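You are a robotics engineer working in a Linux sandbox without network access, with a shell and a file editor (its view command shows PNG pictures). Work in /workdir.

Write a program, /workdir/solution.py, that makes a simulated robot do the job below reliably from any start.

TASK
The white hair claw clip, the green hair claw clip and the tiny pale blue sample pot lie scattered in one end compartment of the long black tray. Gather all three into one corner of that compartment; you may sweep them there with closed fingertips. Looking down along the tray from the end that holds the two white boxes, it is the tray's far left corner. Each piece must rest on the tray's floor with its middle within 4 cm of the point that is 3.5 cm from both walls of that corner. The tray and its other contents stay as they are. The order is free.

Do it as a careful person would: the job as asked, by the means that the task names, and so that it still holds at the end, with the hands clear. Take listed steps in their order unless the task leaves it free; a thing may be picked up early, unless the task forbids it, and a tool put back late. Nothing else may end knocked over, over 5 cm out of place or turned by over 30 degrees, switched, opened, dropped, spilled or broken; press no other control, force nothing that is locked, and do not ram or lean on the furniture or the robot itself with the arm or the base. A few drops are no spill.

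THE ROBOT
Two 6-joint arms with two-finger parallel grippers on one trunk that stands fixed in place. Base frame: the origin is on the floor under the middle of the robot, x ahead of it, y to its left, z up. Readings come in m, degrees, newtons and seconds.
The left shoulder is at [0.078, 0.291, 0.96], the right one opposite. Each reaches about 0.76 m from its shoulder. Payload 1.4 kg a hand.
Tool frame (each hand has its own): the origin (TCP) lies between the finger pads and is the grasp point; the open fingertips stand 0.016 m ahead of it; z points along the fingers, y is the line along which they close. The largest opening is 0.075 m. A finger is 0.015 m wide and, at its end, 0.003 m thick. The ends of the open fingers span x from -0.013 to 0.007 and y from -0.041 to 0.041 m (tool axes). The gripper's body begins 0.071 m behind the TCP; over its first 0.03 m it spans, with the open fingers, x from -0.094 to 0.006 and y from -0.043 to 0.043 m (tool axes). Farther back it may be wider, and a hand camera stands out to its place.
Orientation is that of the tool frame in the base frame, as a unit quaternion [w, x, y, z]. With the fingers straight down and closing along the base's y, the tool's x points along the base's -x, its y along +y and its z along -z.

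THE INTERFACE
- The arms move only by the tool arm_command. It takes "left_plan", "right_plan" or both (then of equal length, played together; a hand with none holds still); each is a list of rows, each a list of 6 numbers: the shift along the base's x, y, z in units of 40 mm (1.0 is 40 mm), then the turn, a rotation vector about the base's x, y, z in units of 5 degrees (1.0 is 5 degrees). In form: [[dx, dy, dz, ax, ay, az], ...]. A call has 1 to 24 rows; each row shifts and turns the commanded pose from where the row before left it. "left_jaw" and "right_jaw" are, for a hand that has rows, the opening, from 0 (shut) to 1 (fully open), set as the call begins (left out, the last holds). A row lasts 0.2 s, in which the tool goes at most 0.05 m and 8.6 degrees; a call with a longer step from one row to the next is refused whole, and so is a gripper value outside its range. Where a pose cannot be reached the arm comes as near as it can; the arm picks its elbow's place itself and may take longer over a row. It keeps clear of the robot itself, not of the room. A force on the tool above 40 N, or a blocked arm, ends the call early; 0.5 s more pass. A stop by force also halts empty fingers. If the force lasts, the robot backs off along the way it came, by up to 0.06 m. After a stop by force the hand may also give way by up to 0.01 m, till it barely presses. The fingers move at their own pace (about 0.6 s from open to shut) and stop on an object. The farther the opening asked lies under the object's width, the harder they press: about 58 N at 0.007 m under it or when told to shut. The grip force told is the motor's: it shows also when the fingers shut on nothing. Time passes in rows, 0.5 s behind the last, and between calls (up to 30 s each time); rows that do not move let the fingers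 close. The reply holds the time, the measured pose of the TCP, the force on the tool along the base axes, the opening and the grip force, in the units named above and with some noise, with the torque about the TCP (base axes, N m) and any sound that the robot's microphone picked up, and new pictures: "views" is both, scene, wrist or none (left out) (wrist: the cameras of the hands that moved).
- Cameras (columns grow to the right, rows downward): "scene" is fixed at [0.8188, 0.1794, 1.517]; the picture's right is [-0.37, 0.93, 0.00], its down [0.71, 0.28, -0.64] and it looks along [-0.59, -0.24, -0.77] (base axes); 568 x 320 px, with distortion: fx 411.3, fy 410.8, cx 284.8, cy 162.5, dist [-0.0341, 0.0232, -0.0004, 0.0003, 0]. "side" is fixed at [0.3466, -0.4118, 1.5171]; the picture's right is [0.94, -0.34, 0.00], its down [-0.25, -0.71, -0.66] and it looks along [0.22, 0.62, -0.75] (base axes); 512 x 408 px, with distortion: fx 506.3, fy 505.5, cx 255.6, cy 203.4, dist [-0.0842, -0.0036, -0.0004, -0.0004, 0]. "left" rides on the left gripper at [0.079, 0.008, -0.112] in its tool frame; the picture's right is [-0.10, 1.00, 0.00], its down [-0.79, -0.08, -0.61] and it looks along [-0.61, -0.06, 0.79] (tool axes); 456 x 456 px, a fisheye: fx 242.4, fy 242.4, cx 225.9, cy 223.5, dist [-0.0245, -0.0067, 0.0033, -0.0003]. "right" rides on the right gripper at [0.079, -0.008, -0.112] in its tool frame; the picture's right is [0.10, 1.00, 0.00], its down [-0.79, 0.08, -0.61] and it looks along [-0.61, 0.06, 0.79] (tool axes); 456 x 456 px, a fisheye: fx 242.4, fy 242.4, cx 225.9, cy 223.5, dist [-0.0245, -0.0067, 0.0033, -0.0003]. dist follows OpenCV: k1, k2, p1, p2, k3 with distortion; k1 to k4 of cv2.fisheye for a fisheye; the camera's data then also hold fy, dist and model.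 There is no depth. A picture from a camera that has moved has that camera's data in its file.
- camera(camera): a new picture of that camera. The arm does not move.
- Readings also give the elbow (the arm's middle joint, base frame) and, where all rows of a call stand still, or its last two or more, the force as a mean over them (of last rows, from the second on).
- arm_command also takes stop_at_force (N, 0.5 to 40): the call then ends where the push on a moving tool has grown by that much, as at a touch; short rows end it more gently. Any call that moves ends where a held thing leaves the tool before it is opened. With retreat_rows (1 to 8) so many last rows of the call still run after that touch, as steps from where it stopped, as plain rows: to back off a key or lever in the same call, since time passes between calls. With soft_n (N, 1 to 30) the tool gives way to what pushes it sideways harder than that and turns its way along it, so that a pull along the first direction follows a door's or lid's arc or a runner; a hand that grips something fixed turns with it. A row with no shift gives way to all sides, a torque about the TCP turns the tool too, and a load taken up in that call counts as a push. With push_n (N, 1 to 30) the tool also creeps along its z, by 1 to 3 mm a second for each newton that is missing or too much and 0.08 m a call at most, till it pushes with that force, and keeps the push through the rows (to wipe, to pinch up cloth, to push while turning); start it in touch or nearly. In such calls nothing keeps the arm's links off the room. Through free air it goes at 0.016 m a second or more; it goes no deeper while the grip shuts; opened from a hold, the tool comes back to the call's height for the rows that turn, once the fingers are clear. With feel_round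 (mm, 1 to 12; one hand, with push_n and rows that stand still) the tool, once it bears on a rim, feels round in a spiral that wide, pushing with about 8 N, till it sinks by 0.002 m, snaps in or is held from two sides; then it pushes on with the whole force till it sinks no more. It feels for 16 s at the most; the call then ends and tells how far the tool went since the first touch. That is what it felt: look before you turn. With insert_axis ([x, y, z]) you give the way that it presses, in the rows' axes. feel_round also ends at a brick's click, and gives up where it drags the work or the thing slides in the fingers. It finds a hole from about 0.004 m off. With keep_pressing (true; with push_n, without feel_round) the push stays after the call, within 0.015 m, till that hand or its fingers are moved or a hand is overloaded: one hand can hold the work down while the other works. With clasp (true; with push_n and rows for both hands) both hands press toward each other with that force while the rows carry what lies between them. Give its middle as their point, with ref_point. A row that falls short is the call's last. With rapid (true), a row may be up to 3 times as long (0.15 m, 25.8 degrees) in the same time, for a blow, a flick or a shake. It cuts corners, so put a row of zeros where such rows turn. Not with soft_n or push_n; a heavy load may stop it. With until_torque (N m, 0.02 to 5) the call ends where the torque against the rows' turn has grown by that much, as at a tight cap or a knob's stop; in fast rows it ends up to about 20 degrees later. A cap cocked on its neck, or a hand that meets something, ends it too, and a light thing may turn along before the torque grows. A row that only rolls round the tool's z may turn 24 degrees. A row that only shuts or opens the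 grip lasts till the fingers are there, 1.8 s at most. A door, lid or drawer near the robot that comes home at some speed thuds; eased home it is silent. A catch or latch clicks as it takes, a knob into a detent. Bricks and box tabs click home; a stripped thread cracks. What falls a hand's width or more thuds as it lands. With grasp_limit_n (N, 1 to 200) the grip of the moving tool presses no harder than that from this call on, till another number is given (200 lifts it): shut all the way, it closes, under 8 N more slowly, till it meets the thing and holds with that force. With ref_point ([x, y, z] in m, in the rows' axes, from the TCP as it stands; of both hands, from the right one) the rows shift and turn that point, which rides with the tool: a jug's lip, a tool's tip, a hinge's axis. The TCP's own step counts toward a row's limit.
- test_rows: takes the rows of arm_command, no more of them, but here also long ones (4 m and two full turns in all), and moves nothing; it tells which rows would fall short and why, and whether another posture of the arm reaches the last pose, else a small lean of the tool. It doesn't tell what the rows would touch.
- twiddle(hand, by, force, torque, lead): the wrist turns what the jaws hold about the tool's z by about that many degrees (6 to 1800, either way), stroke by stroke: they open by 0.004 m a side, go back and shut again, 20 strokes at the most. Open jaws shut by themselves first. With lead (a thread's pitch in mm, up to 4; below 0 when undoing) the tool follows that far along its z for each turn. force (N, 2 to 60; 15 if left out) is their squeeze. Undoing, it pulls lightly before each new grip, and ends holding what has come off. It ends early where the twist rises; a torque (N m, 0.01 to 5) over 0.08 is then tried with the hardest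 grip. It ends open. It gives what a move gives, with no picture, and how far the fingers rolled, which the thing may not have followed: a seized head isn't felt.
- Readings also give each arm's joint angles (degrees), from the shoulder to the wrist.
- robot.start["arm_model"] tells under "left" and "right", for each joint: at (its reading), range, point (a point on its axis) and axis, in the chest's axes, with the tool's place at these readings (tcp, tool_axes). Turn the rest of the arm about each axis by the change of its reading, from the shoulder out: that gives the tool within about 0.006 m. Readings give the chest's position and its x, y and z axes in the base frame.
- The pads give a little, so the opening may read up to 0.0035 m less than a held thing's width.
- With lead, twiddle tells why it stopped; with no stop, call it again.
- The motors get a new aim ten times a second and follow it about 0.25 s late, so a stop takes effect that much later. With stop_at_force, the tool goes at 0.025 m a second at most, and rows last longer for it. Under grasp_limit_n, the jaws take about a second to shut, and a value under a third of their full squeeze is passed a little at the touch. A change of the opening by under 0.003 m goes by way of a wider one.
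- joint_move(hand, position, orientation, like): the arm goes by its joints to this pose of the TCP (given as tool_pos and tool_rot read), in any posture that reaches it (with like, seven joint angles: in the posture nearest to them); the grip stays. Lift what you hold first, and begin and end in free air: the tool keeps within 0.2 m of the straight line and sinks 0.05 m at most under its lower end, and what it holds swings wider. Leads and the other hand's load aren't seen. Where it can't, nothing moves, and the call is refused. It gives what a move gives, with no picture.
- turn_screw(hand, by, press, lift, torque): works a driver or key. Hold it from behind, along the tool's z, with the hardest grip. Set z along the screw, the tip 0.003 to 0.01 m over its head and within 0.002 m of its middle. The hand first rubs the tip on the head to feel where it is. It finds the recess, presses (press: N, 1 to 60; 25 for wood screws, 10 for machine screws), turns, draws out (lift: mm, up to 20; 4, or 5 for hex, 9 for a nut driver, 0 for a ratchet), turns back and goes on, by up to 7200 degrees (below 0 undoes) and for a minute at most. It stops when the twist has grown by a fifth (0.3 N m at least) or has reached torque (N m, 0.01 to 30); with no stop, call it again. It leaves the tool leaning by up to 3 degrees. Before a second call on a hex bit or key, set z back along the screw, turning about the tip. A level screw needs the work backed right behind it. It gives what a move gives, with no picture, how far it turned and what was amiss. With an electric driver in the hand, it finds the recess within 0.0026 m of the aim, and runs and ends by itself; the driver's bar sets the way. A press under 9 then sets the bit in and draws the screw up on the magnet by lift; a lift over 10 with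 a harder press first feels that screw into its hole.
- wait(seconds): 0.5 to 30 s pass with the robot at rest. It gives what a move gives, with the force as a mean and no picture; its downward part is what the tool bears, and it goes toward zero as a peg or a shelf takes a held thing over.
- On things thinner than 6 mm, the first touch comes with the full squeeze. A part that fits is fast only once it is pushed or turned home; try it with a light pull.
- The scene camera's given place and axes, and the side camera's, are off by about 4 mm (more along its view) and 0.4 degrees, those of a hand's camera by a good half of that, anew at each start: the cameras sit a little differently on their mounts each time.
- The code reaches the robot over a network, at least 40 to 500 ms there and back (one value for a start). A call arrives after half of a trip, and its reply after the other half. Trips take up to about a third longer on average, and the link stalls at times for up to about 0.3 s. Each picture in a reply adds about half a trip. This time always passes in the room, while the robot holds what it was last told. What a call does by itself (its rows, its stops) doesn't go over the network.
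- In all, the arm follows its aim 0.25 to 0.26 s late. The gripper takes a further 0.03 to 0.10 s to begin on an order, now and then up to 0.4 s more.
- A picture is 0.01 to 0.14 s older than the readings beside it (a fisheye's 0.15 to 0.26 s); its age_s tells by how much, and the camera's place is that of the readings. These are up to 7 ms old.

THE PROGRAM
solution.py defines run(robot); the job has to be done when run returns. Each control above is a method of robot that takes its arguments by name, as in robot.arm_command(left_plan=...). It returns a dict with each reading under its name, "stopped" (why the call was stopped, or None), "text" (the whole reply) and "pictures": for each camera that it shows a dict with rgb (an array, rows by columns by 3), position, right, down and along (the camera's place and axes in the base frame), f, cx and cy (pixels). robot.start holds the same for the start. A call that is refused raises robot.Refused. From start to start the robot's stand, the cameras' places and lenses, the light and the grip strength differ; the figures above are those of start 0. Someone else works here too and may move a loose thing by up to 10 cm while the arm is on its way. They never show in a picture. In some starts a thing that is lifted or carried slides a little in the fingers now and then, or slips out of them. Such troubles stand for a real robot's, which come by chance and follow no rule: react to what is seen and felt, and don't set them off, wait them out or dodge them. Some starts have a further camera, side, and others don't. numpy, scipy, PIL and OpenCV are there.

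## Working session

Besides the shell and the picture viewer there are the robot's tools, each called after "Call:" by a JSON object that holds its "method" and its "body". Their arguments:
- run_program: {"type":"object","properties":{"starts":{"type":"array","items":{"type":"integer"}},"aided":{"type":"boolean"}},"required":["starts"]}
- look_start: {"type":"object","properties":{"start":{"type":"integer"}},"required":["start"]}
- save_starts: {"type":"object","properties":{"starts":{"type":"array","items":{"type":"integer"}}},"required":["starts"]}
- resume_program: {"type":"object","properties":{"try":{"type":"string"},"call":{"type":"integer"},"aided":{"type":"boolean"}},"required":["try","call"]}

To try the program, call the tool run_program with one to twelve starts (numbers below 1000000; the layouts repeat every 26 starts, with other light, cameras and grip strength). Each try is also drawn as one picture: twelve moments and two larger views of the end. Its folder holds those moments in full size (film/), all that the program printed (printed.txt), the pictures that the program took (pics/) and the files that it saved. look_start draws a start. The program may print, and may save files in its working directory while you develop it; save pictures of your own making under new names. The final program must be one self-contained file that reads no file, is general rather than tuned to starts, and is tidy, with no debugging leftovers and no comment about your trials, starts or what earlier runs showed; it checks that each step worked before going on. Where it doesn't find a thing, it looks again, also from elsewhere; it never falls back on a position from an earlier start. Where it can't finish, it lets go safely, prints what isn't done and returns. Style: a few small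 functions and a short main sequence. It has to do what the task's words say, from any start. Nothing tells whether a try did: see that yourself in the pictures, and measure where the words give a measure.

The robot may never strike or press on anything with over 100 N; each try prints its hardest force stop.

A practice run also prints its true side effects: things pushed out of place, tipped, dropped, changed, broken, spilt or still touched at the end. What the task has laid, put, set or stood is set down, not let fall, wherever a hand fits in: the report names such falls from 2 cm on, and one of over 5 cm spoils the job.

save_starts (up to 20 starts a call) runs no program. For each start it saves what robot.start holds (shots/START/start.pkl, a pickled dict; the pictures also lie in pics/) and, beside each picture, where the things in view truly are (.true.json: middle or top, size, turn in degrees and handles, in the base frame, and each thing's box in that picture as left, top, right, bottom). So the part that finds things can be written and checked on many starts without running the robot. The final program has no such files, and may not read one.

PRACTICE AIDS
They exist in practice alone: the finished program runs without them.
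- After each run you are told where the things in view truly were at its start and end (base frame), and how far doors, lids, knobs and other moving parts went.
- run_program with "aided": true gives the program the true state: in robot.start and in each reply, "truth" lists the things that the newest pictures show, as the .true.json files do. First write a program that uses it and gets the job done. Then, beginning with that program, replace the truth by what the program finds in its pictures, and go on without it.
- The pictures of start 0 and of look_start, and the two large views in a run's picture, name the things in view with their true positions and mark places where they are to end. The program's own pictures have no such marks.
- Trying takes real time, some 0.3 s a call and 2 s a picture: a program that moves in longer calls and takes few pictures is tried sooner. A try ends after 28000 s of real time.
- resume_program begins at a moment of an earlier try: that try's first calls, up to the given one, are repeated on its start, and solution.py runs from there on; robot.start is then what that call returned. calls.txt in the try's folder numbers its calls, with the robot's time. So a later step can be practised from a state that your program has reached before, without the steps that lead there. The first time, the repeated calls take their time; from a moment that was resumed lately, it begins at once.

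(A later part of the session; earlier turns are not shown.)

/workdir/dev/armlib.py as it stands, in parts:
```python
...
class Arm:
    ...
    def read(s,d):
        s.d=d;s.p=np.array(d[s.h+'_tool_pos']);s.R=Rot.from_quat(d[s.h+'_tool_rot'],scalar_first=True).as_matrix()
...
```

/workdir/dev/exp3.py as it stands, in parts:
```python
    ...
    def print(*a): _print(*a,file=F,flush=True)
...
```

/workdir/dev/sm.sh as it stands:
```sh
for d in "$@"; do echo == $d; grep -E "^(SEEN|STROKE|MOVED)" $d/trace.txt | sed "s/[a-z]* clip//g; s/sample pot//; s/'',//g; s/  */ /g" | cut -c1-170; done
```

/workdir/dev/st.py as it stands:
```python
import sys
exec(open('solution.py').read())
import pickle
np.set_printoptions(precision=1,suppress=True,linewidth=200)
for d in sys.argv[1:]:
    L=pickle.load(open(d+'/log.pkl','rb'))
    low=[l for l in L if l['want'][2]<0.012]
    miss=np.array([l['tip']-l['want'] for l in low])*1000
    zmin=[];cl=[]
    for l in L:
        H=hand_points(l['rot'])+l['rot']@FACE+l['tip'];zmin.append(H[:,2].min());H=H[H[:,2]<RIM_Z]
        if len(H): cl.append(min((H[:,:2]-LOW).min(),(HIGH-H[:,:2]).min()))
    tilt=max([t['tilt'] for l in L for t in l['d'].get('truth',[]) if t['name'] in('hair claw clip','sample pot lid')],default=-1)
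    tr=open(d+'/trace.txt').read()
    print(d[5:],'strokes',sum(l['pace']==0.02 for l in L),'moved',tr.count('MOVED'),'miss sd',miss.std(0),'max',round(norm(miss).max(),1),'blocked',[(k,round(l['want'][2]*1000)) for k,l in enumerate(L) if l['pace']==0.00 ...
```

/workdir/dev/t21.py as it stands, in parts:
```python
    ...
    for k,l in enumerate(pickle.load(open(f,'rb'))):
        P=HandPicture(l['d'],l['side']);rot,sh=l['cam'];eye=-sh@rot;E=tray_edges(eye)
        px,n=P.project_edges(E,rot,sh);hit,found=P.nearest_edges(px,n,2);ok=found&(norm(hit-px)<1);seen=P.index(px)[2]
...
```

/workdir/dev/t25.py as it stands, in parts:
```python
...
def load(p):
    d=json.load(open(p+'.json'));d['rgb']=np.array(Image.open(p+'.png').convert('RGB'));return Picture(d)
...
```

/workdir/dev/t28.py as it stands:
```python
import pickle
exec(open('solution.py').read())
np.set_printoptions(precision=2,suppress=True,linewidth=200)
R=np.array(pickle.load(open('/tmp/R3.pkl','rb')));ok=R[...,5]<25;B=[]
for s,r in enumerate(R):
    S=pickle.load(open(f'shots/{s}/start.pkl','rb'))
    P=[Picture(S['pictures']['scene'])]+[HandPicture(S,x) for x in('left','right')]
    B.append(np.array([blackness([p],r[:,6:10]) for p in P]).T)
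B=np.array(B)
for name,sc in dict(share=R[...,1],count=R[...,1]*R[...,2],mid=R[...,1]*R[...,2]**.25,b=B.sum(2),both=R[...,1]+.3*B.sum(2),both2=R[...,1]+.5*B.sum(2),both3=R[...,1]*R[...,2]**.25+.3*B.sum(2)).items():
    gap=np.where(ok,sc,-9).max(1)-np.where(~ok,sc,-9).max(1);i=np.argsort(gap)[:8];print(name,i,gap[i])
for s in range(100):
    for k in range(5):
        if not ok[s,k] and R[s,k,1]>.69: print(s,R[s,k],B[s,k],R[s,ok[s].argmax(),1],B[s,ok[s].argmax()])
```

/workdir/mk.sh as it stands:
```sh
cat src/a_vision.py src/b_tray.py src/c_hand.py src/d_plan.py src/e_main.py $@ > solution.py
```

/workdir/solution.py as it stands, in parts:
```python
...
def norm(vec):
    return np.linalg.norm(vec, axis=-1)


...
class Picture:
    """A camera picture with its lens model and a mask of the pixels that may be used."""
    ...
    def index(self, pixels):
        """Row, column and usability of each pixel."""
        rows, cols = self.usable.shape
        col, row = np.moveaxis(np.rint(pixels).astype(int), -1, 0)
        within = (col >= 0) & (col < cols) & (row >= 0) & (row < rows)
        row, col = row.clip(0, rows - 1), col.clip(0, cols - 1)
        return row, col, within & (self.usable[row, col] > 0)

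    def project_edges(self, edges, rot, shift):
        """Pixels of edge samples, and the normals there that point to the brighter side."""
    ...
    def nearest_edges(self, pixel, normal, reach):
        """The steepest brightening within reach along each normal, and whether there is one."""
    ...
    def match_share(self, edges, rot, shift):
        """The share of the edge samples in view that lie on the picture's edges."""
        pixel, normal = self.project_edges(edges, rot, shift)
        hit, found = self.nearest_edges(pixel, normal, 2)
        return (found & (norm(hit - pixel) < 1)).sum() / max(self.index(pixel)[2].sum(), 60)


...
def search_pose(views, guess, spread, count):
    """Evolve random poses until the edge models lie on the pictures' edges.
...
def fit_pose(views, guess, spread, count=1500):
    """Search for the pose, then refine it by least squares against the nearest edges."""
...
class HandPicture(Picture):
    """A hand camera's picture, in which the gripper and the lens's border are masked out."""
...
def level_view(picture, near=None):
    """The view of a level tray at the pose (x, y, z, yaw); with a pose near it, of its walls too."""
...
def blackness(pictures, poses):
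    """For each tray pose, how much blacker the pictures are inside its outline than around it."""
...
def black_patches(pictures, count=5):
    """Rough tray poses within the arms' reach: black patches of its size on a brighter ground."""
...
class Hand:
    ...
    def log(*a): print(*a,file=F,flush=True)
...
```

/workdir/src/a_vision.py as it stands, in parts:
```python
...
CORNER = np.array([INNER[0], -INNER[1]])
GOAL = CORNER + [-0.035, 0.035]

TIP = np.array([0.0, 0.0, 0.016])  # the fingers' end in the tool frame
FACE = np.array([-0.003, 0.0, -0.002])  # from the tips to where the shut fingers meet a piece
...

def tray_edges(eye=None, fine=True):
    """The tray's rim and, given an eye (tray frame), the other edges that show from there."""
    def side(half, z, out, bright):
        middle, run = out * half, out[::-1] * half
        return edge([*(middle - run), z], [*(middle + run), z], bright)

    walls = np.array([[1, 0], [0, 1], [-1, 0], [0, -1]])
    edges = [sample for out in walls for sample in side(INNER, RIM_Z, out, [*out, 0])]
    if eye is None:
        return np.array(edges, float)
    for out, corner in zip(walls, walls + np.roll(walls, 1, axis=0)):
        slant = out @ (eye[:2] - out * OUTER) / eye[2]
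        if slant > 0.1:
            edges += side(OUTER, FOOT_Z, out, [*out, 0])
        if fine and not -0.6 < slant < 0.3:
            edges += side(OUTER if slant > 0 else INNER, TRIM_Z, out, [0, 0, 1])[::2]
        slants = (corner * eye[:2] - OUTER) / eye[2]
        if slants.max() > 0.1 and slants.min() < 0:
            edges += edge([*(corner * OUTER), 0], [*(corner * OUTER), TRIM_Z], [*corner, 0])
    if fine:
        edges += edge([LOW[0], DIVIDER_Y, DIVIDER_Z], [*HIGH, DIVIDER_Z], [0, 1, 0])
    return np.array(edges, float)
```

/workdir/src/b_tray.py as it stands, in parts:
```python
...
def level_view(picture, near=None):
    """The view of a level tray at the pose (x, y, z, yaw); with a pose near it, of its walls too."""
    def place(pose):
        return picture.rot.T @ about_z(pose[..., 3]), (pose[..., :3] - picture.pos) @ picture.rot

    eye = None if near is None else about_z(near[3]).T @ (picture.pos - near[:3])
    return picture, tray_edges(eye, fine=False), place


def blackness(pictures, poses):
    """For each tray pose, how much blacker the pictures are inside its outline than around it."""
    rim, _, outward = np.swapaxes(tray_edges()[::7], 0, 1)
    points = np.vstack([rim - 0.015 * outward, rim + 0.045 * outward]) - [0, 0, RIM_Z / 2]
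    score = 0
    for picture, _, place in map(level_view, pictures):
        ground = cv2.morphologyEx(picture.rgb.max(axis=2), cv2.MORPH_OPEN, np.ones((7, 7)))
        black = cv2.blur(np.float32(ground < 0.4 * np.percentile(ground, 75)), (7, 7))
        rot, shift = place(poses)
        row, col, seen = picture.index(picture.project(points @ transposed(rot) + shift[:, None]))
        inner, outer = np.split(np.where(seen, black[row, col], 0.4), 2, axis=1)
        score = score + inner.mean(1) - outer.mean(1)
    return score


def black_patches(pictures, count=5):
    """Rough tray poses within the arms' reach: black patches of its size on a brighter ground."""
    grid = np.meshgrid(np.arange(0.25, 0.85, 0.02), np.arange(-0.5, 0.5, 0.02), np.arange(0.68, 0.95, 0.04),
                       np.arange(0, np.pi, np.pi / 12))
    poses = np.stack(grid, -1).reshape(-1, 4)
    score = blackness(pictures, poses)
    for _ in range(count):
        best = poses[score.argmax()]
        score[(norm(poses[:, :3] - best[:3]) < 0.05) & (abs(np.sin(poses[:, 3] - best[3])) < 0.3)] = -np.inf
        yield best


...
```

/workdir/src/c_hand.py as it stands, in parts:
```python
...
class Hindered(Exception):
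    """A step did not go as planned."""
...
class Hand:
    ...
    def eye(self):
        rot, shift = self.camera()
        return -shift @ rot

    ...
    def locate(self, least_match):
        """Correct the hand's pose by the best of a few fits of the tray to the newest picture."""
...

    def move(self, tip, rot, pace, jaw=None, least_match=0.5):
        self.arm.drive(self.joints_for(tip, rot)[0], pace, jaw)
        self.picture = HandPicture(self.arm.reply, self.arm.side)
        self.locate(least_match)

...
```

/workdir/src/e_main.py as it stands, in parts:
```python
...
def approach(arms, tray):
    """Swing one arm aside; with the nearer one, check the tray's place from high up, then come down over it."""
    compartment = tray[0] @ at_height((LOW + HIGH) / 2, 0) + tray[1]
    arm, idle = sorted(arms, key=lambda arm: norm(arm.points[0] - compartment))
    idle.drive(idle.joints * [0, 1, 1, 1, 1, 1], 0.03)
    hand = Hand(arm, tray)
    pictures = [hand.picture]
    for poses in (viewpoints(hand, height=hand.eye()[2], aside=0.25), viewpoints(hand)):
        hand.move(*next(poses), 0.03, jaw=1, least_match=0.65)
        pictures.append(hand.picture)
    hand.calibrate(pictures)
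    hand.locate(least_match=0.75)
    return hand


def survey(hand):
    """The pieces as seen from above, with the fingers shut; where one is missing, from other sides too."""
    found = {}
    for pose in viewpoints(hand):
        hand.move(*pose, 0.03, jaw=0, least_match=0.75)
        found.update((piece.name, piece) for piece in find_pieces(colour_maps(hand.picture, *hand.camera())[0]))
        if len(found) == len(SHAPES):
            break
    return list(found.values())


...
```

```bash
cd /workdir && sh mk.sh; python dev/st.py runs/014* | cut -c1-200; sh dev/sm.sh runs/014*; for r in runs/014*; do grep -A3 "^TRAY (" $r/trace.txt | cut -c1-100; done
```

```text
014_start30 strokes 4 moved 0 miss sd [1.7 1.3 1.9] max 6.1 blocked [] zmin 2.8 clear 3.3 share 0.76 tilt 0 F 14
014_start51 strokes 5 moved 0 miss sd [1.3 1.6 1.4] max 5.3 blocked [(33, 43)] zmin 2.4 clear 0.6 share 0.78 tilt 0 F 13
014_start61 strokes 4 moved 0 miss sd [1.  1.3 1.3] max 4.5 blocked [] zmin 3.1 clear 2.1 share 0.78 tilt 0 F 15
014_start70 strokes 4 moved 0 miss sd [1.2 1.6 1.5] max 5.6 blocked [] zmin 3.2 clear 3.1 share 0.77 tilt 0 F 15
== runs/014_start30
SEEN [( [-41, -99], 84), ( [-33, -144], 66), ( [0, -89], 60)]
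STROKE [ 0.1 -89.5] way -55 tilt [ 0. 1. -1.2] [ 0. -2. 0.] flip 1 room 6.0 land -3.2 risk 3 -> [ 44.8 -153.4] 2.9
SEEN [( [-42, -99], 85), ( [-34, -144], 67), ( [5, -97], 50)]
STROKE [ 5.1 -97.5] way -55 tilt [ 0. 0. -1.2] [ 0. -2. 0.] flip 1 room 7.6 land -7.6 risk 1 -> [ 44.7 -154. ] 3.4
SEEN [( [-42, -99], 85), ( [-36, -144], 69), ( [47, -152], 19)]
STROKE [ -35.9 -144.5] way -10 tilt [0. 1. 1.2] [ 0. -3. 0.] flip -1 room 7.6 land -6.7 risk 2 -> [ 20.2 -154.4] 2.5
SEEN [( [-42, -99], 85), ( [19, -156], 22), ( [46, -152], 18)]
STROKE [-41.9 -99.5] way -20 tilt [2.6 1. 0. ] [ 0. -2. 0.] flip -1 room 3.5 land 10.4 risk 12 -> [ 29.9 -125.6] 1.5
SEEN [( [27, -116], 24), ( [19, -156], 22), ( [47, -152], 19)]
STROKE None 0.0
== runs/014_start51
SEEN [( [-42, -99], 85), ( [-33, -144], 66), ( [0, -89], 60)]
STROKE [ 0.1 -89.5] way -55 tilt [ 0. 1. -2.5] [ 0. -3. 0.] flip 1 room 6.0 land -5.9 risk 4 -> [ 44.8 -153.4] 3.4
SEEN [( [-42, -99], 85), ( [-36, -144], 69), ( [4, -95], 53)]
STROKE [ -35.9 -144.5] way -5 tilt [ 0. 0. -1.2] [ 0. -3. -1.2] flip -1 room 5.3 land -1.2 risk 5 -> [ 47.8 -151.8] 2.9
SEEN [( [-42, -99], 85), ( [47, -148], 16), ( [4, -95], 53)]
STROKE [ 4.1 -95.5] way -80 tilt [ 0. 1. -3.8] [ 0. 0. -2.5] flip -1 room 7.7 land -7.7 risk 11 -> [ 14.5 -154.6] 2.9
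SEEN [( [-42, -99], 85), ( [47, -148], 17), ( [19, -152], 19)]
STROKE [-41.9 -99.5] way -25 tilt [ 2.6 1. -3.8] [ 0. -4. -1.2] flip -1 room 2.2 land 6.4 risk 28 -> [ 23.7 -130.1] 1.1
SEEN [( [22, -111], 30), ( [47, -148], 17), ( [19, -152], 19)]
STROKE [ 22.1 -111.5] way -90 tilt [ 0. 2. -3.8] [ 0. 2. -2.5] flip -1 room 7.2 land -7.2 risk 16 -> [ 22.1 -123.5] 1.4
SEEN [( [23, -118], 24), ( [47, -148], 17), ( [19, -152], 19)]
STROKE None 0.0
== runs/014_start61
SEEN [( [-42, -99], 85), ( [-36, -144], 69), ( [0, -89], 60)]
STROKE [ -35.9 -144.5] way -5 tilt [ 0. 1. -1.2] [ 0. -2. 0.] flip -1 room 7.4 land -5.9 risk 2 -> [ 47.8 -151.8] 3.5
SEEN []
STROKE None 0.0
SEEN [( [-42, -99], 85), ( [-27, -146], 60), ( [0, -89], 60)]
STROKE [ -26.9 -145.5] way -5 tilt [ 0. -1. 0.] [ 0. -2. 0.] flip -1 room 7.2 land -6.2 risk 0 -> [ 47.8 -152. ] 6.1
SEEN [( [-42, -99], 85), ( [46, -150], 17), ( [0, -89], 60)]
STROKE [ 0.1 -89.5] way -75 tilt [-2.6 2. -1.2] [ 0. 0. -1.2] flip -1 room 6.6 land -6.6 risk 7 -> [ 15.6 -147.5] 2.3
SEEN [( [-42, -99], 85), ( [47, -150], 18), ( [17, -148], 18)]
STROKE [-41.9 -99.5] way -20 tilt [ 2.6 2. -2.5] [ 0. -3. -1.2] flip -1 room 5.0 land -2.7 risk 10 -> [ 28.6 -125.2] 1.5
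SEEN [( [28, -120], 21), ( [46, -150], 17), ( [17, -150], 19)]
STROKE None 0.0
== runs/014_start70
SEEN [( [-40, -99], 83), ( [-36, -146], 69), ( [-1, -89], 60)]
STROKE [ -35.9 -145.5] way 0 tilt [0. 0. 0.] [ 0. -3. -1.2] flip -1 room 6.2 land -2.6 risk 4 -> [ 48.1 -145.5] 3.3
SEEN [( [-41, -102], 83), ( [-28, -144], 61), ( [-1, -89], 60)]
STROKE [ -27.9 -144.5] way -5 tilt [ 0. -1. 0.] [ 0. -3. -1.2] flip -1 room 6.8 land -5.5 risk 3 -> [ 46.8 -151. ] 3.1
SEEN [( [-42, -99], 85), ( [45, -148], 15), ( [-1, -89], 60)]
STROKE [ -0.9 -89.5] way -75 tilt [ 0. 1. -3.8] [ 0. -2. -3.8] flip -1 room 5.8 land -3.3 risk 20 -> [ 17. -156.1] 3.2
SEEN [( [-42, -99], 85), ( [45, -148], 15), ( [23, -152], 15)]
STROKE [-41.9 -99.5] way -25 tilt [ 2.6 1. -3.8] [ 0. -3. -2.5] flip -1 room 2.6 land 5.6 risk 30 -> [ 23.4 -129.9] 1.1
SEEN [( [23, -116], 25), ( [45, -148], 15), ( [22, -152], 16)]
STROKE None 0.0
TRAY (array([448.3, 198.9, 801.3]), np.float64(-0.20653393026474254))
0 t18 [-127.6  -75.4  212.9] miss [-61.1  48.6  -7.3] err [-59.5  49.3  -4.7] sh 0.79 F [0.8, -0.2, 
1 t29 [ -26.6 -139.8   83.7] miss [10.7 -7.1  3.3] err [-50.1  43.4  -1.4] sh 0.99 F [-6.0, 4.9, -0.
2 t34 [ -28.4 -140.    85.3] miss [-0.5  1.  -0.2] err [-51.9  43.6   0.5] sh 0.97 F [6.1, -4.8, 1.3
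--
TRAY (array([498.6, 148.8, 801.7]), np.float64(-0.27315815369668267))
11 t104 [-112.1  -43.9  213.3] miss [-4.7  0.3 -1.6] err [-5.8  0.6 -0.1] sh 0.76 F [1.1, -0.9, 1.0]
12 t113 [ -26.6 -139.8   83.7] miss [ 6.8 -7.8  1.8] err [ 0.2 -6.3 -0.7] sh 0.98 F [-3.0, 4.3, 0.1]
13 t118 [ -28.4 -140.    85.3] miss [-1.2 -0.6 -1.2] err [-2.7 -8.   1.3] sh 0.97 F [-0.3, -0.3, -0.
TRAY (array([446.6, 145.3, 800.4]), np.float64(0.0671605259584413))
0 t18 [-128.2  -75.4  217.3] miss [-54.5  53.2 -12.1] err [-55.1  53.   -8.6] sh 0.78 F [-1.6, 3.3, 
1 t30 [ -26.2 -139.3   83.8] miss [3.7 5.3 1.2] err [-52.6  58.9  -8.1] sh 0.96 F [-0.9, 1.0, 0.2] P
2 t34 [ -24.5 -141.2   87.6] miss [ 0.1  1.2 -2.9] err [-50.1  57.4  -4.6] sh 0.95 F [5.6, -5.4, 1.0
--
TRAY (array([496.8,  95.4, 800.6]), np.float64(0.01740503499442352))
11 t100 [-112.5 -192.8  212.3] miss [-7.4 -4.7 -8. ] err [-7.4 -4.  -6.5] sh 0.79 F [-4.7, -5.0, -3.
12 t111 [  20.9 -167.9   94. ] miss [ 2.4 -2.3  4.1] err [-4.1 -6.8 -3.1] sh 1.00 F [-1.7, 0.4, 0.2]
13 t116 [  19.4 -167.4   96.4] miss [ 1.3 -2.  -0.3] err [-3.7 -8.6 -1.1] sh 1.00 F [-0.9, -1.4, 1.4
TRAY (array([447.1,  93.1, 802.3]), np.float64(-0.09378654931137567))
0 t18 [-127.6 -161.4  210.1] miss [-47.7  37.9 -10.4] err [-48.7  37.   -7.9] sh 0.80 F [-2.4, -3.6,
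1 t27 [   7.9 -168.1   92.3] miss [-7.1  2.7  1.1] err [-57.3  39.9  -6.8] sh 0.99 F [-5.3, -1.2, -0
2 t32 [   8.3 -164.9   98. ] miss [-1.  -1.1  0.2] err [-56.8  43.   -0.5] sh 1.00 F [-7.2, -1.6, -1
--
TRAY (array([488.5, -47.6, 777. ]), np.float64(179.90925533973714))
11 t90 [ 134.9 -110.7  237.8] miss [ 17.4  97.  -27.8] err [ 16.   98.8 -25.3] sh 0.78 F [-4.0, 3.0,
12 t98 [  -7.7 -167.5   92.6] miss [-5.  -3.   0.8] err [ 12.3  94.9 -24.4] sh 0.95 F [-6.1, 1.1, -1
13 t103 [  -8.9 -164.4   93.9] miss [-0.4 -1.4 -1. ] err [ 10.5  95.6 -23.5] sh 0.92 F [6.4, -0.8, 0
--
TRAY (array([497.2,  43.1, 802.4]), np.float64(-0.05962735506367576))
17 t162 [-127.6 -161.4  211.1] miss [  1.5 -10.3  -5.7] err [  0.1 -11.5  -5.3] sh 0.78 F [-3.3, -2.
18 t171 [   7.9 -168.1   92.3] miss [-4.8  0.6  0.3] err [ -7.  -10.8  -6.8] sh 1.00 F [2.8, 1.5, 2.
19 t176 [   8.4 -164.8   98. ] miss [-1.3 -1.5 -0.6] err [-5.4 -9.1 -0.4] sh 1.00 F [-6.9, -2.1, -1.
TRAY (array([497.8,  97.3, 803.1]), np.float64(-0.4146711179450204))
0 t17 [-112.2 -192.6  210.4] miss [-53.5  41.2  -5.7] err [-52.3  40.2  -4.9] sh 0.77 F [-2.7, -2.8,
1 t27 [-26.9 -97.   84. ] miss [0.7 9.8 2.4] err [-54.3  48.5  -3. ] sh 0.89 F [-6.8, -3.7, -2.1] P[
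2 t34 [ -32.  -108.7   86.3] miss [-0.8  2.2 -0.5] err [-52.   49.6  -0.2] sh 0.89 F [-11.7, -8.6, -
--
TRAY (array([548. ,  47.4, 803.3]), np.float64(-0.485949492839386))
11 t90 [-112.2 -192.6  211.2] miss [-5.2 -3.8 -5.8] err [-6.  -3.2 -4. ] sh 0.87 F [-3.5, 0.0, -0.8]
12 t100 [-26.9 -97.   84. ] miss [ 5.3 -1.1  3.2] err [-2.2 -3.7 -3.1] sh 0.90 F [-3.1, -3.0, -0.1] 
13 t105 [-25.6 -97.3  86.3] miss [-0.5  0.8 -1.8] err [-0.5 -2.1 -1.6] sh 0.86 F [6.9, 4.1, 1.5] P[0
```

```bash
cd /workdir && cat > dev/t30.py <<'E'
import pickle
exec(open('solution.py').read())
S=pickle.load(open('shots/61/start.pkl','rb'));p=Picture(S['pictures']['scene'])
R=np.array(pickle.load(open('/tmp/R3.pkl','rb')))[61];I=[]
for q in(R[0,6:],R[3,6:]):
    _,E,pl=level_view(p,q);px,n=p.project_edges(E,*pl(q));hit,f=p.nearest_edges(px,n,2);ok=f&(norm(hit-px)<1);s=4
    im=cv2.resize(p.rgb[...,::-1],None,fx=s,fy=s,interpolation=cv2.INTER_CUBIC)
    for u,o in zip(px,ok): cv2.circle(im,tuple(np.rint((u+.5)*s-.5).astype(int)),2,(0,255,0) if o else(0,0,255),-1)
    if not I: lo=np.maximum((px.min(0)-12)*s,0).astype(int);hi=((px.max(0)+12)*s).astype(int)
    I.append(im[lo[1]:hi[1],lo[0]:hi[0]])
cv2.imwrite('/tmp/m.png',np.hstack(I))
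E
python dev/t30.py
```

```text
(no output)
```

View /tmp/m.png

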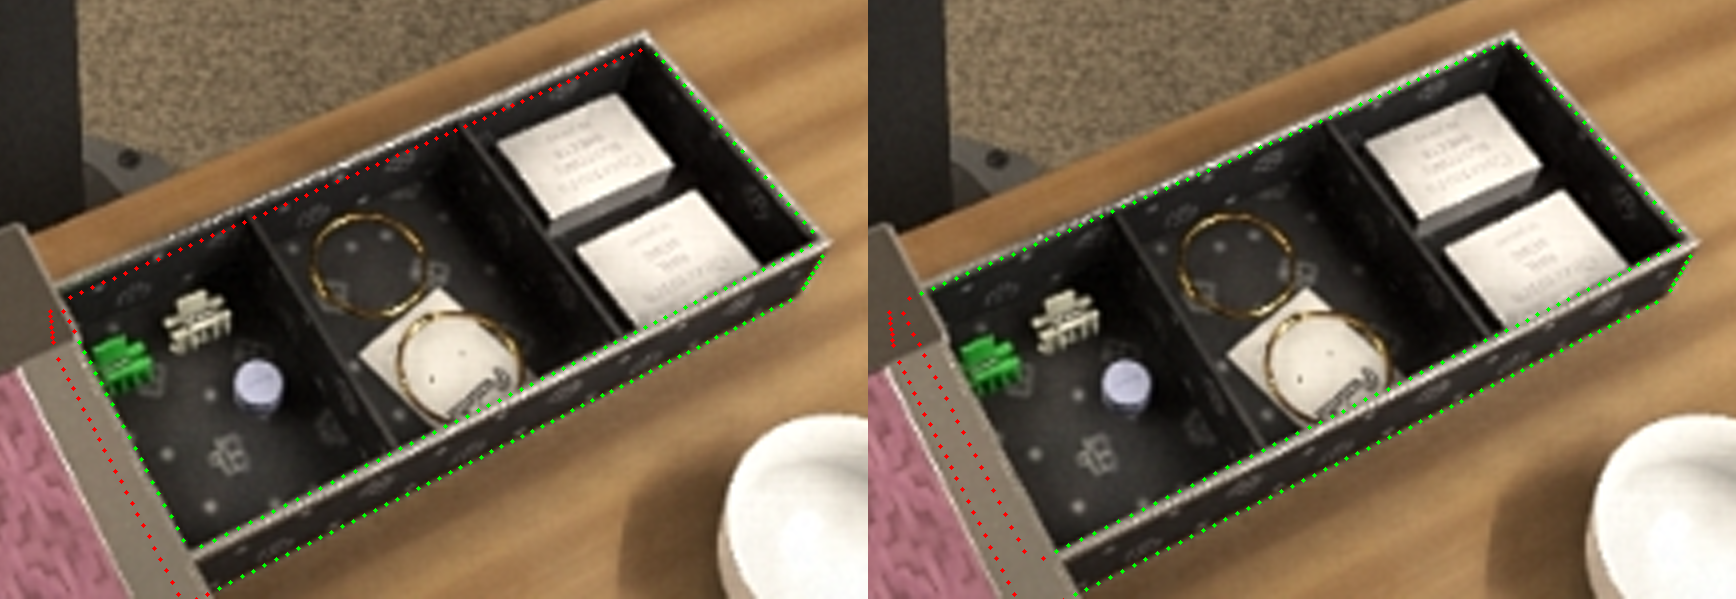

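```bash
cd /workdir && ls runs/014_start61/pics/*.png | xargs -n1 basename | grep -B3 scene | tr '\n' ' '; cat > dev/t31.py <<'E'
import json,glob,pickle,sys
from PIL import Image
exec(open('solution.py').read())
np.set_printoptions(precision=3,suppress=True,linewidth=200)
S=pickle.load(open('shots/61/start.pkl','rb'))
def load(p):
    d=json.load(open(p[:-4]+'.json'));d['rgb']=np.array(Image.open(p).convert('RGB'));P=Picture(d)
    for s in('left','right'):
        if s in p: P.usable=HandPicture(S,s).usable
    return P
F=sorted(glob.glob('runs/014_start61/pics/*.png'));i=[k for k,f in enumerate(F) if 'scene' in f][3]
fixed=[load(F[i])];others=[load([f for f in F[:i] if s in f][-1]) for s in('left','right')]
spread=np.array([0.02, 0.02, 0.03, 0.12])
for g in black_patches(fixed+others):
  for rep in range(3):
    p=fixed[0];near=search_pose([level_view(p,g)],g,spread,2000)
    v=level_view(p,near);q=fit_pose([v],near,spread/3,300);print(g,q,round(p.match_share(v[1],*v[2](q)),2),np.ravel([blackness([x],q[None]) for x in fixed+others]))
E
python dev/t31.py
```

```text
000_left.png 000_right.png 000_scene.png 000_side.png 001_scene.png 002_left.png 003_right.png 004_scene.png -- 030_right.png 031_left.png 032_left.png 034_scene.png -- 053_left.png 055_right.png 056_right.png 057_scene.png [0.49 0.06 0.8  0.  ] [0.487 0.066 0.772 0.   ] 0.64 [0.645 0.113 0.012]
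[0.49 0.06 0.8  0.  ] [0.487 0.066 0.772 0.   ] 0.64 [0.645 0.113 0.009]
[0.49 0.06 0.8  0.  ] [0.487 0.066 0.772 0.   ] 0.64 [0.645 0.113 0.009]
[ 0.49 -0.04  0.8   0.  ] [ 0.489 -0.048  0.777 -0.002] 0.63 [0.463 0.201 0.125]
[ 0.49 -0.04  0.8   0.  ] [ 0.488 -0.048  0.777 -0.002] 0.63 [0.463 0.2   0.122]
[ 0.49 -0.04  0.8   0.  ] [ 0.488 -0.048  0.777 -0.002] 0.63 [0.463 0.2   0.122]
[0.45 0.12 0.72 0.  ] [0.487 0.066 0.772 0.   ] 0.64 [0.645 0.113 0.012]
[0.45 0.12 0.72 0.  ] [0.487 0.066 0.772 0.   ] 0.64 [0.645 0.113 0.009]
[0.45 0.12 0.72 0.  ] [0.487 0.066 0.772 0.   ] 0.64 [0.645 0.113 0.012]
[0.51 0.14 0.8  2.88] [0.487 0.066 0.772 3.142] 0.64 [ 0.735  0.193 -0.   ]
[0.51 0.14 0.8  2.88] [0.487 0.066 0.772 3.142] 0.64 [0.735 0.193 0.003]
[0.51 0.14 0.8  2.88] [0.487 0.066 0.772 3.142] 0.64 [ 0.735  0.193 -0.   ]
[0.45 0.02 0.84 2.88] [0.487 0.066 0.772 3.142] 0.64 [0.735 0.193 0.003]
[0.45 0.02 0.84 2.88] [0.497 0.043 0.802 3.14 ] 0.87 [0.54  0.268 0.331]
[0.45 0.02 0.84 2.88] [0.495 0.049 0.796 3.141] 0.79 [0.571 0.344 0.257]
```

```bash
cd /workdir && python - <<'E'
p='src/b_tray.py';s=open(p).read()
s=s.replace("def blackness(pictures, poses):","def blackness(pictures, poses, stride=1):").replace("tray_edges()[::7]","tray_edges()[::stride]").replace("score = blackness(pictures, poses)","score = blackness(pictures, poses, stride=7)")
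open(p,'w').write(s)
E
sh mk.sh; python dev/t28.py | head -7; sed -i 's/range(3)/range(1)/' dev/t31.py; python dev/t31.py
```

```text
share [51 97 30 61 77 90 16 17] [0.01 0.1  0.12 0.15 0.15 0.16 0.16 0.17]
count [51 37 25 93 30 81 90 44] [-0.01  0.02  0.03  0.03  0.05  0.06  0.07  0.08]
mid [51 97 30 90 81 37 61 22] [0.   0.1  0.11 0.13 0.14 0.15 0.15 0.17]
b [81 34 30 69  9 44 53 87] [-0.11 -0.03 -0.01  0.01  0.02  0.02  0.07  0.07]
both [30 81 51 37  9 97 43 52] [0.12 0.14 0.16 0.25 0.25 0.26 0.27 0.27]
both2 [30 81  9 51 69 37 87  8] [0.12 0.12 0.25 0.26 0.28 0.28 0.29 0.3 ]
both3 [30 81 51 37  9 44 49 71] [0.1  0.11 0.16 0.2  0.2  0.24 0.26 0.26]
[0.49 0.06 0.8  0.  ] [0.487 0.066 0.772 0.   ] 0.64 [ 0.688  0.154 -0.01 ]
[ 0.49 -0.04  0.8   0.  ] [ 0.497  0.043  0.802 -0.001] 0.87 [0.516 0.275 0.279]
[0.45 0.12 0.72 0.  ] [0.487 0.066 0.772 0.   ] 0.64 [ 0.687  0.151 -0.011]
[0.51 0.14 0.8  2.88] [0.487 0.066 0.772 3.142] 0.64 [ 0.688  0.153 -0.009]
[0.45 0.02 0.84 2.88] [0.487 0.066 0.772 3.142] 0.64 [ 0.688  0.153 -0.008]
```

```bash
cd /workdir && cat > dev/show3.py <<'E'
import sys,pickle
exec(open('solution.py').read())
I=[]
for a in sys.argv[1:]:
    r,k=a.split(':');l=pickle.load(open(f'runs/{r}/log.pkl','rb'))[int(k)]
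    p=HandPicture(l['d'],l['side']);R,t=l['cam'];E=tray_edges(-t@R);px,n=p.project_edges(E,R,t);hit,f=p.nearest_edges(px,n,2);ok=f&(norm(hit-px)<1);s=3
    im=cv2.resize(p.rgb[...,::-1],None,fx=s,fy=s,interpolation=cv2.INTER_CUBIC)
    for u,o,v in zip(px,ok,p.index(px)[2]): cv2.circle(im,tuple(np.rint((u+.5)*s-.5).astype(int)),2,(0,255,0) if o else(0,0,255) if v else(255,0,0),-1)
    c=np.clip(px.mean(0)*s,[400,250],[968,1118]).astype(int)
    I.append(im[c[1]-250:c[1]+250,c[0]-400:c[0]+400])
cv2.imwrite('/tmp/m.png',np.vstack([np.hstack(I[i:i+2]) for i in range(0,len(I),2)]))
E
python dev/show3.py 014_start30:11 014_start51:11 014_start70:11 014_start70:13
```

```text
(no output)
```

View /tmp/m.png

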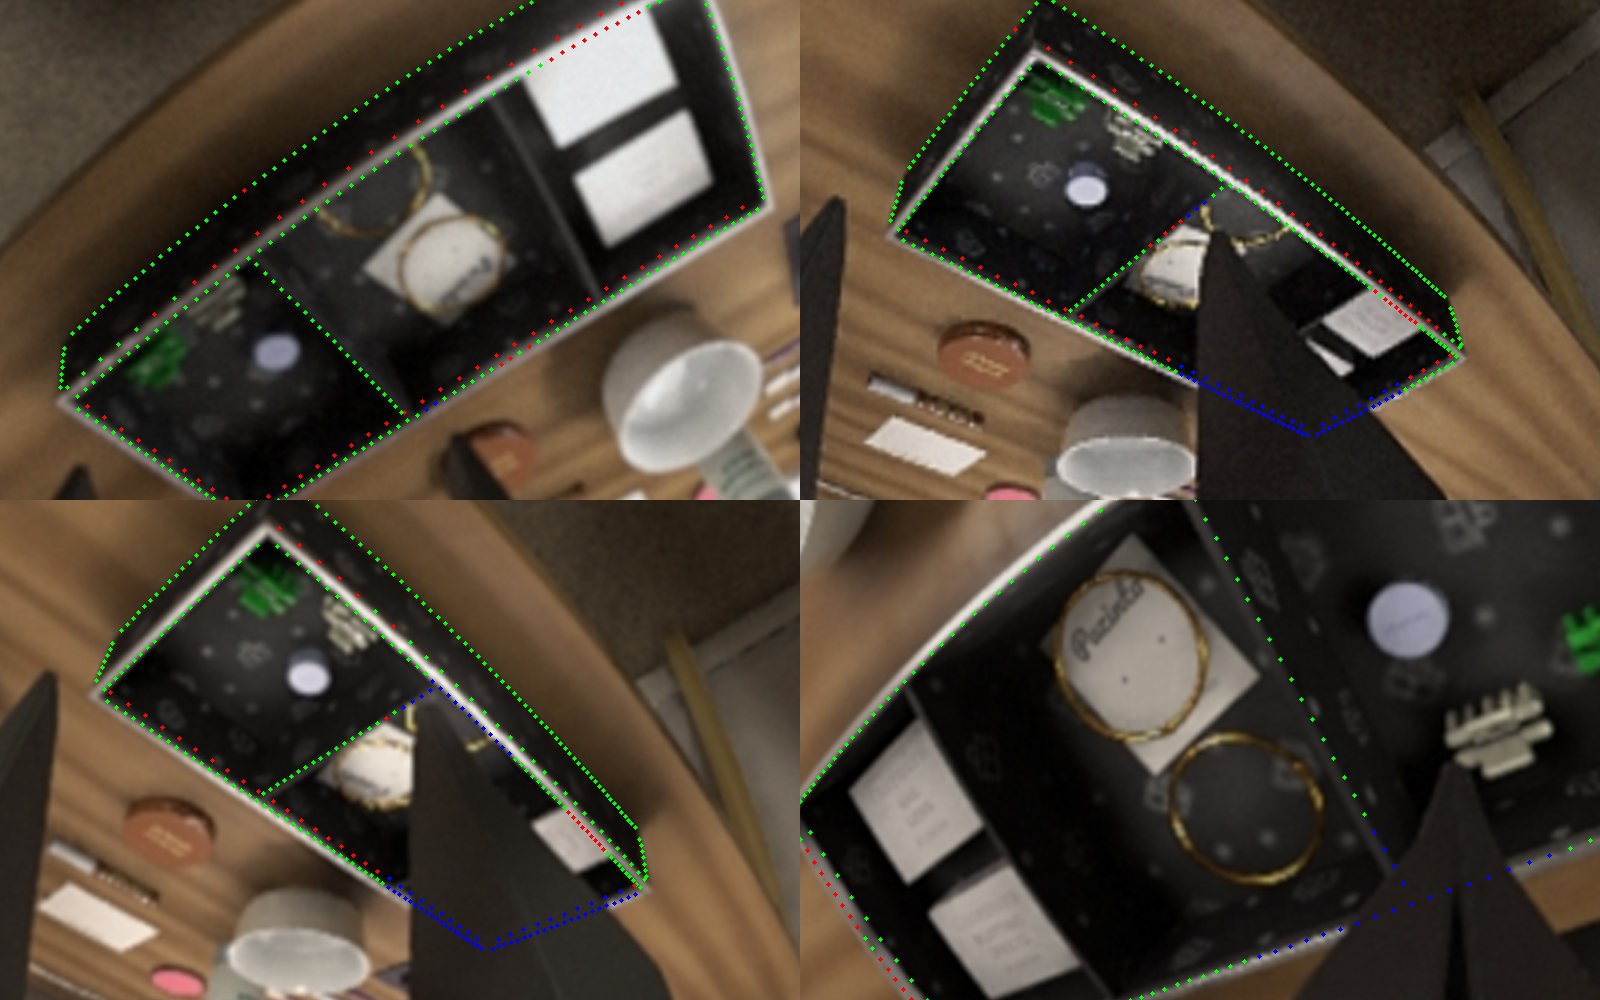

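```bash
cd /workdir && python - <<'E'
p='src/a_vision.py';s=open(p).read()
s=s.replace("def tray_edges(eye=None, fine=True):","def tray_edges(eye=None):")
s=s.replace("    for out, corner in zip(walls","    near = eye[2] < 0.27\n    for out, corner in zip(walls").replace("if fine and not","if near and not").replace("    if fine:\n","    if near:\n")
open(p,'w').write(s)
p='src/b_tray.py';s=open(p).read()
s=s.replace("tray_edges(eye, fine=False)","tray_edges(eye)")
open(p,'w').write(s)
p='src/e_main.py';s=open(p).read()
s=s.replace("least_match=0.65","least_match=GOOD_MATCH").replace("hand.locate(least_match=0.75)","hand.locate(GOOD_MATCH)").replace("least_match=0.75","least_match=GOOD_MATCH")
s=s.replace('''            break
    return list(found.values())''','''            break
    if len(found) < 2:
        raise Hindered("the pieces do not show in this compartment")
    return list(found.values())''')
open(p,'w').write(s)
p='src/c_hand.py';s=open(p).read()
s=s.replace("least_match=0.5","least_match=FAIR_MATCH")
open(p,'w').write(s)
p='src/a_vision.py';s=open(p).read()
s=s.replace("GOAL = CORNER + [-0.035, 0.035]\n","GOAL = CORNER + [-0.035, 0.035]\nGOOD_MATCH, FAIR_MATCH = 0.7, 0.5  # shares of the tray's edges that must show from above and from close by\n")
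open(p,'w').write(s)
E
sh mk.sh dev/trace.py; python -c "exec(open('solution.py').read())"; grep -E "^[0-9]+ " runs/014_start30/trace.txt | sed 's/err.*F//' | awk '{print}' | sed -n '42,62p' | cut -c1-190
```

```text
41 t225 [   6.8 -155.1    6.6] miss [-0.6  1.4 -1. ]  [-9.8, 6.5, 0.3] P[47,-152,11]/-100/0 W[-47,-99,12]/-90/0 G[13,-155,13]/-100/0 T[0,0,23]/-90/0
42 t228 [   3.3 -153.2   21. ] miss [ 0.9  1.3 -3. ]  [2.0, -0.6, -1.5] P[47,-152,11]/-100/0 W[-47,-99,12]/-90/0 G[14,-155,13]/-100/0 T[0,0,23]/-90/0
43 t230 [   3.3 -153.2   75. ] miss [-1.2  0.4 -1.6]  [-3.8, 2.4, -2.3] P[47,-152,11]/-100/0 W[-47,-99,12]/-90/0 G[14,-155,13]/-100/0 T[0,0,23]/-90/0
44 t235 [ 20.9 -67.   96.1] miss [ 0.4 -1.7  2.3]  [-6.5, 2.7, -1.9] P[47,-152,11]/-100/0 W[-47,-99,12]/-90/0 G[14,-155,13]/-100/0 T[0,0,23]/-90/0
45 t239 [-59.9 -96.1  75.2] miss [ 2.5  3.4 -0.8]  [6.8, -3.1, 0.5] P[47,-152,11]/-100/0 W[-47,-99,12]/-90/0 G[14,-155,13]/-100/0 T[0,0,23]/-90/0
46 t244 [-59.9 -96.1  58.2] miss [0.6 0.8 0.9]  [-2.6, 1.7, -0.8] P[47,-152,11]/-100/0 W[-47,-99,12]/-90/0 G[14,-155,13]/-100/0 T[0,0,23]/-90/0
47 t247 [-59.9 -96.1  40.2] miss [ 0.4 -0.7  0.8]  [0.7, 0.5, 1.5] P[47,-152,11]/-100/0 W[-47,-99,12]/-90/0 G[14,-155,13]/-100/0 T[0,0,23]/-90/0
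48 t250 [-59.9 -96.1  29.2] miss [ 0.9 -1.   1.2]  [-0.1, 0.3, 1.5] P[47,-152,11]/-100/0 W[-47,-99,12]/-90/0 G[14,-155,13]/-100/0 T[0,0,23]/-90/0
49 t252 [-59.9 -96.1  21.2] miss [-0.   0.5 -2.5]  [1.8, 0.6, 1.2] P[47,-152,11]/-100/0 W[-47,-99,12]/-90/0 G[14,-155,13]/-100/0 T[0,0,23]/-90/0
50 t254 [-53.4 -98.5  13.7] miss [-2.3 -0.8  2.2]  [-5.2, 1.6, 0.2] P[47,-152,11]/-100/0 W[-45,-99,12]/-91/0 G[14,-155,13]/-100/0 T[0,0,23]/-90/0
51 t257 [ -46.8 -100.8    6.2] miss [ 1.2 -2.3  4.6]  [-5.9, 1.1, 2.0] P[47,-152,11]/-100/0 W[-34,-100,12]/-95/0 G[14,-155,13]/-100/0 T[0,0,23]/-90/0
52 t260 [ -34.5 -105.3    6.1] miss [-3.6 -1.6  2.9]  [5.0, -3.2, 0.1] P[47,-152,11]/-100/0 W[-27,-102,12]/-101/0 G[14,-155,13]/-100/0 T[0,0,23]/-90/0
53 t263 [ -22.2 -109.9    6.3] miss [-3.7 -2.2  2. ]  [4.6, -2.7, 0.0] P[47,-152,11]/-100/0 W[-15,-105,12]/-108/0 G[14,-155,13]/-100/0 T[0,0,23]/-90/0
54 t265 [  -9.8 -114.4    6.4] miss [-0.8 -0.2  3.1]  [-6.7, 2.9, 1.3] P[48,-152,11]/-100/0 W[1,-108,12]/-105/0 G[14,-155,13]/-100/0 T[0,0,23]/-90/0
55 t268 [   2.6 -118.9    6.4] miss [-0.9 -0.4 -1.4]  [-6.7, 2.8, 0.6] P[48,-152,11]/-100/0 W[13,-111,12]/-105/0 G[14,-155,13]/-100/0 T[0,0,23]/-90/0
56 t271 [  15.  -123.4    6.4] miss [-5.1  1.  -3.2]  [-5.7, 2.3, 1.1] P[49,-152,11]/-100/0 W[22,-114,12]/-106/0 G[15,-156,13]/-100/0 T[1,0,23]/-90/0
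57 t274 [   7.1 -121.4   21. ] miss [ 2.5  1.  -4.3]  [3.3, -1.4, -1.5] P[49,-152,11]/-100/0 W[24,-114,12]/-106/0 G[15,-156,13]/-100/0 T[1,0,23]/-90/0
58 t276 [   7.1 -121.4   75. ] miss [ 0.9  0.4 -1.2]  [-2.4, 0.4, -1.7] P[49,-152,11]/-100/0 W[24,-114,12]/-106/0 G[15,-156,13]/-100/0 T[1,0,23]/-90/0
59 t280 [ 34.  -82.7  89.9] miss [ 1.1 -0.4 -0.5]  [2.4, -1.4, 0.2] P[49,-152,11]/-100/0 W[24,-114,12]/-106/0 G[15,-156,13]/-100/0 T[1,0,23]/-90/0
```

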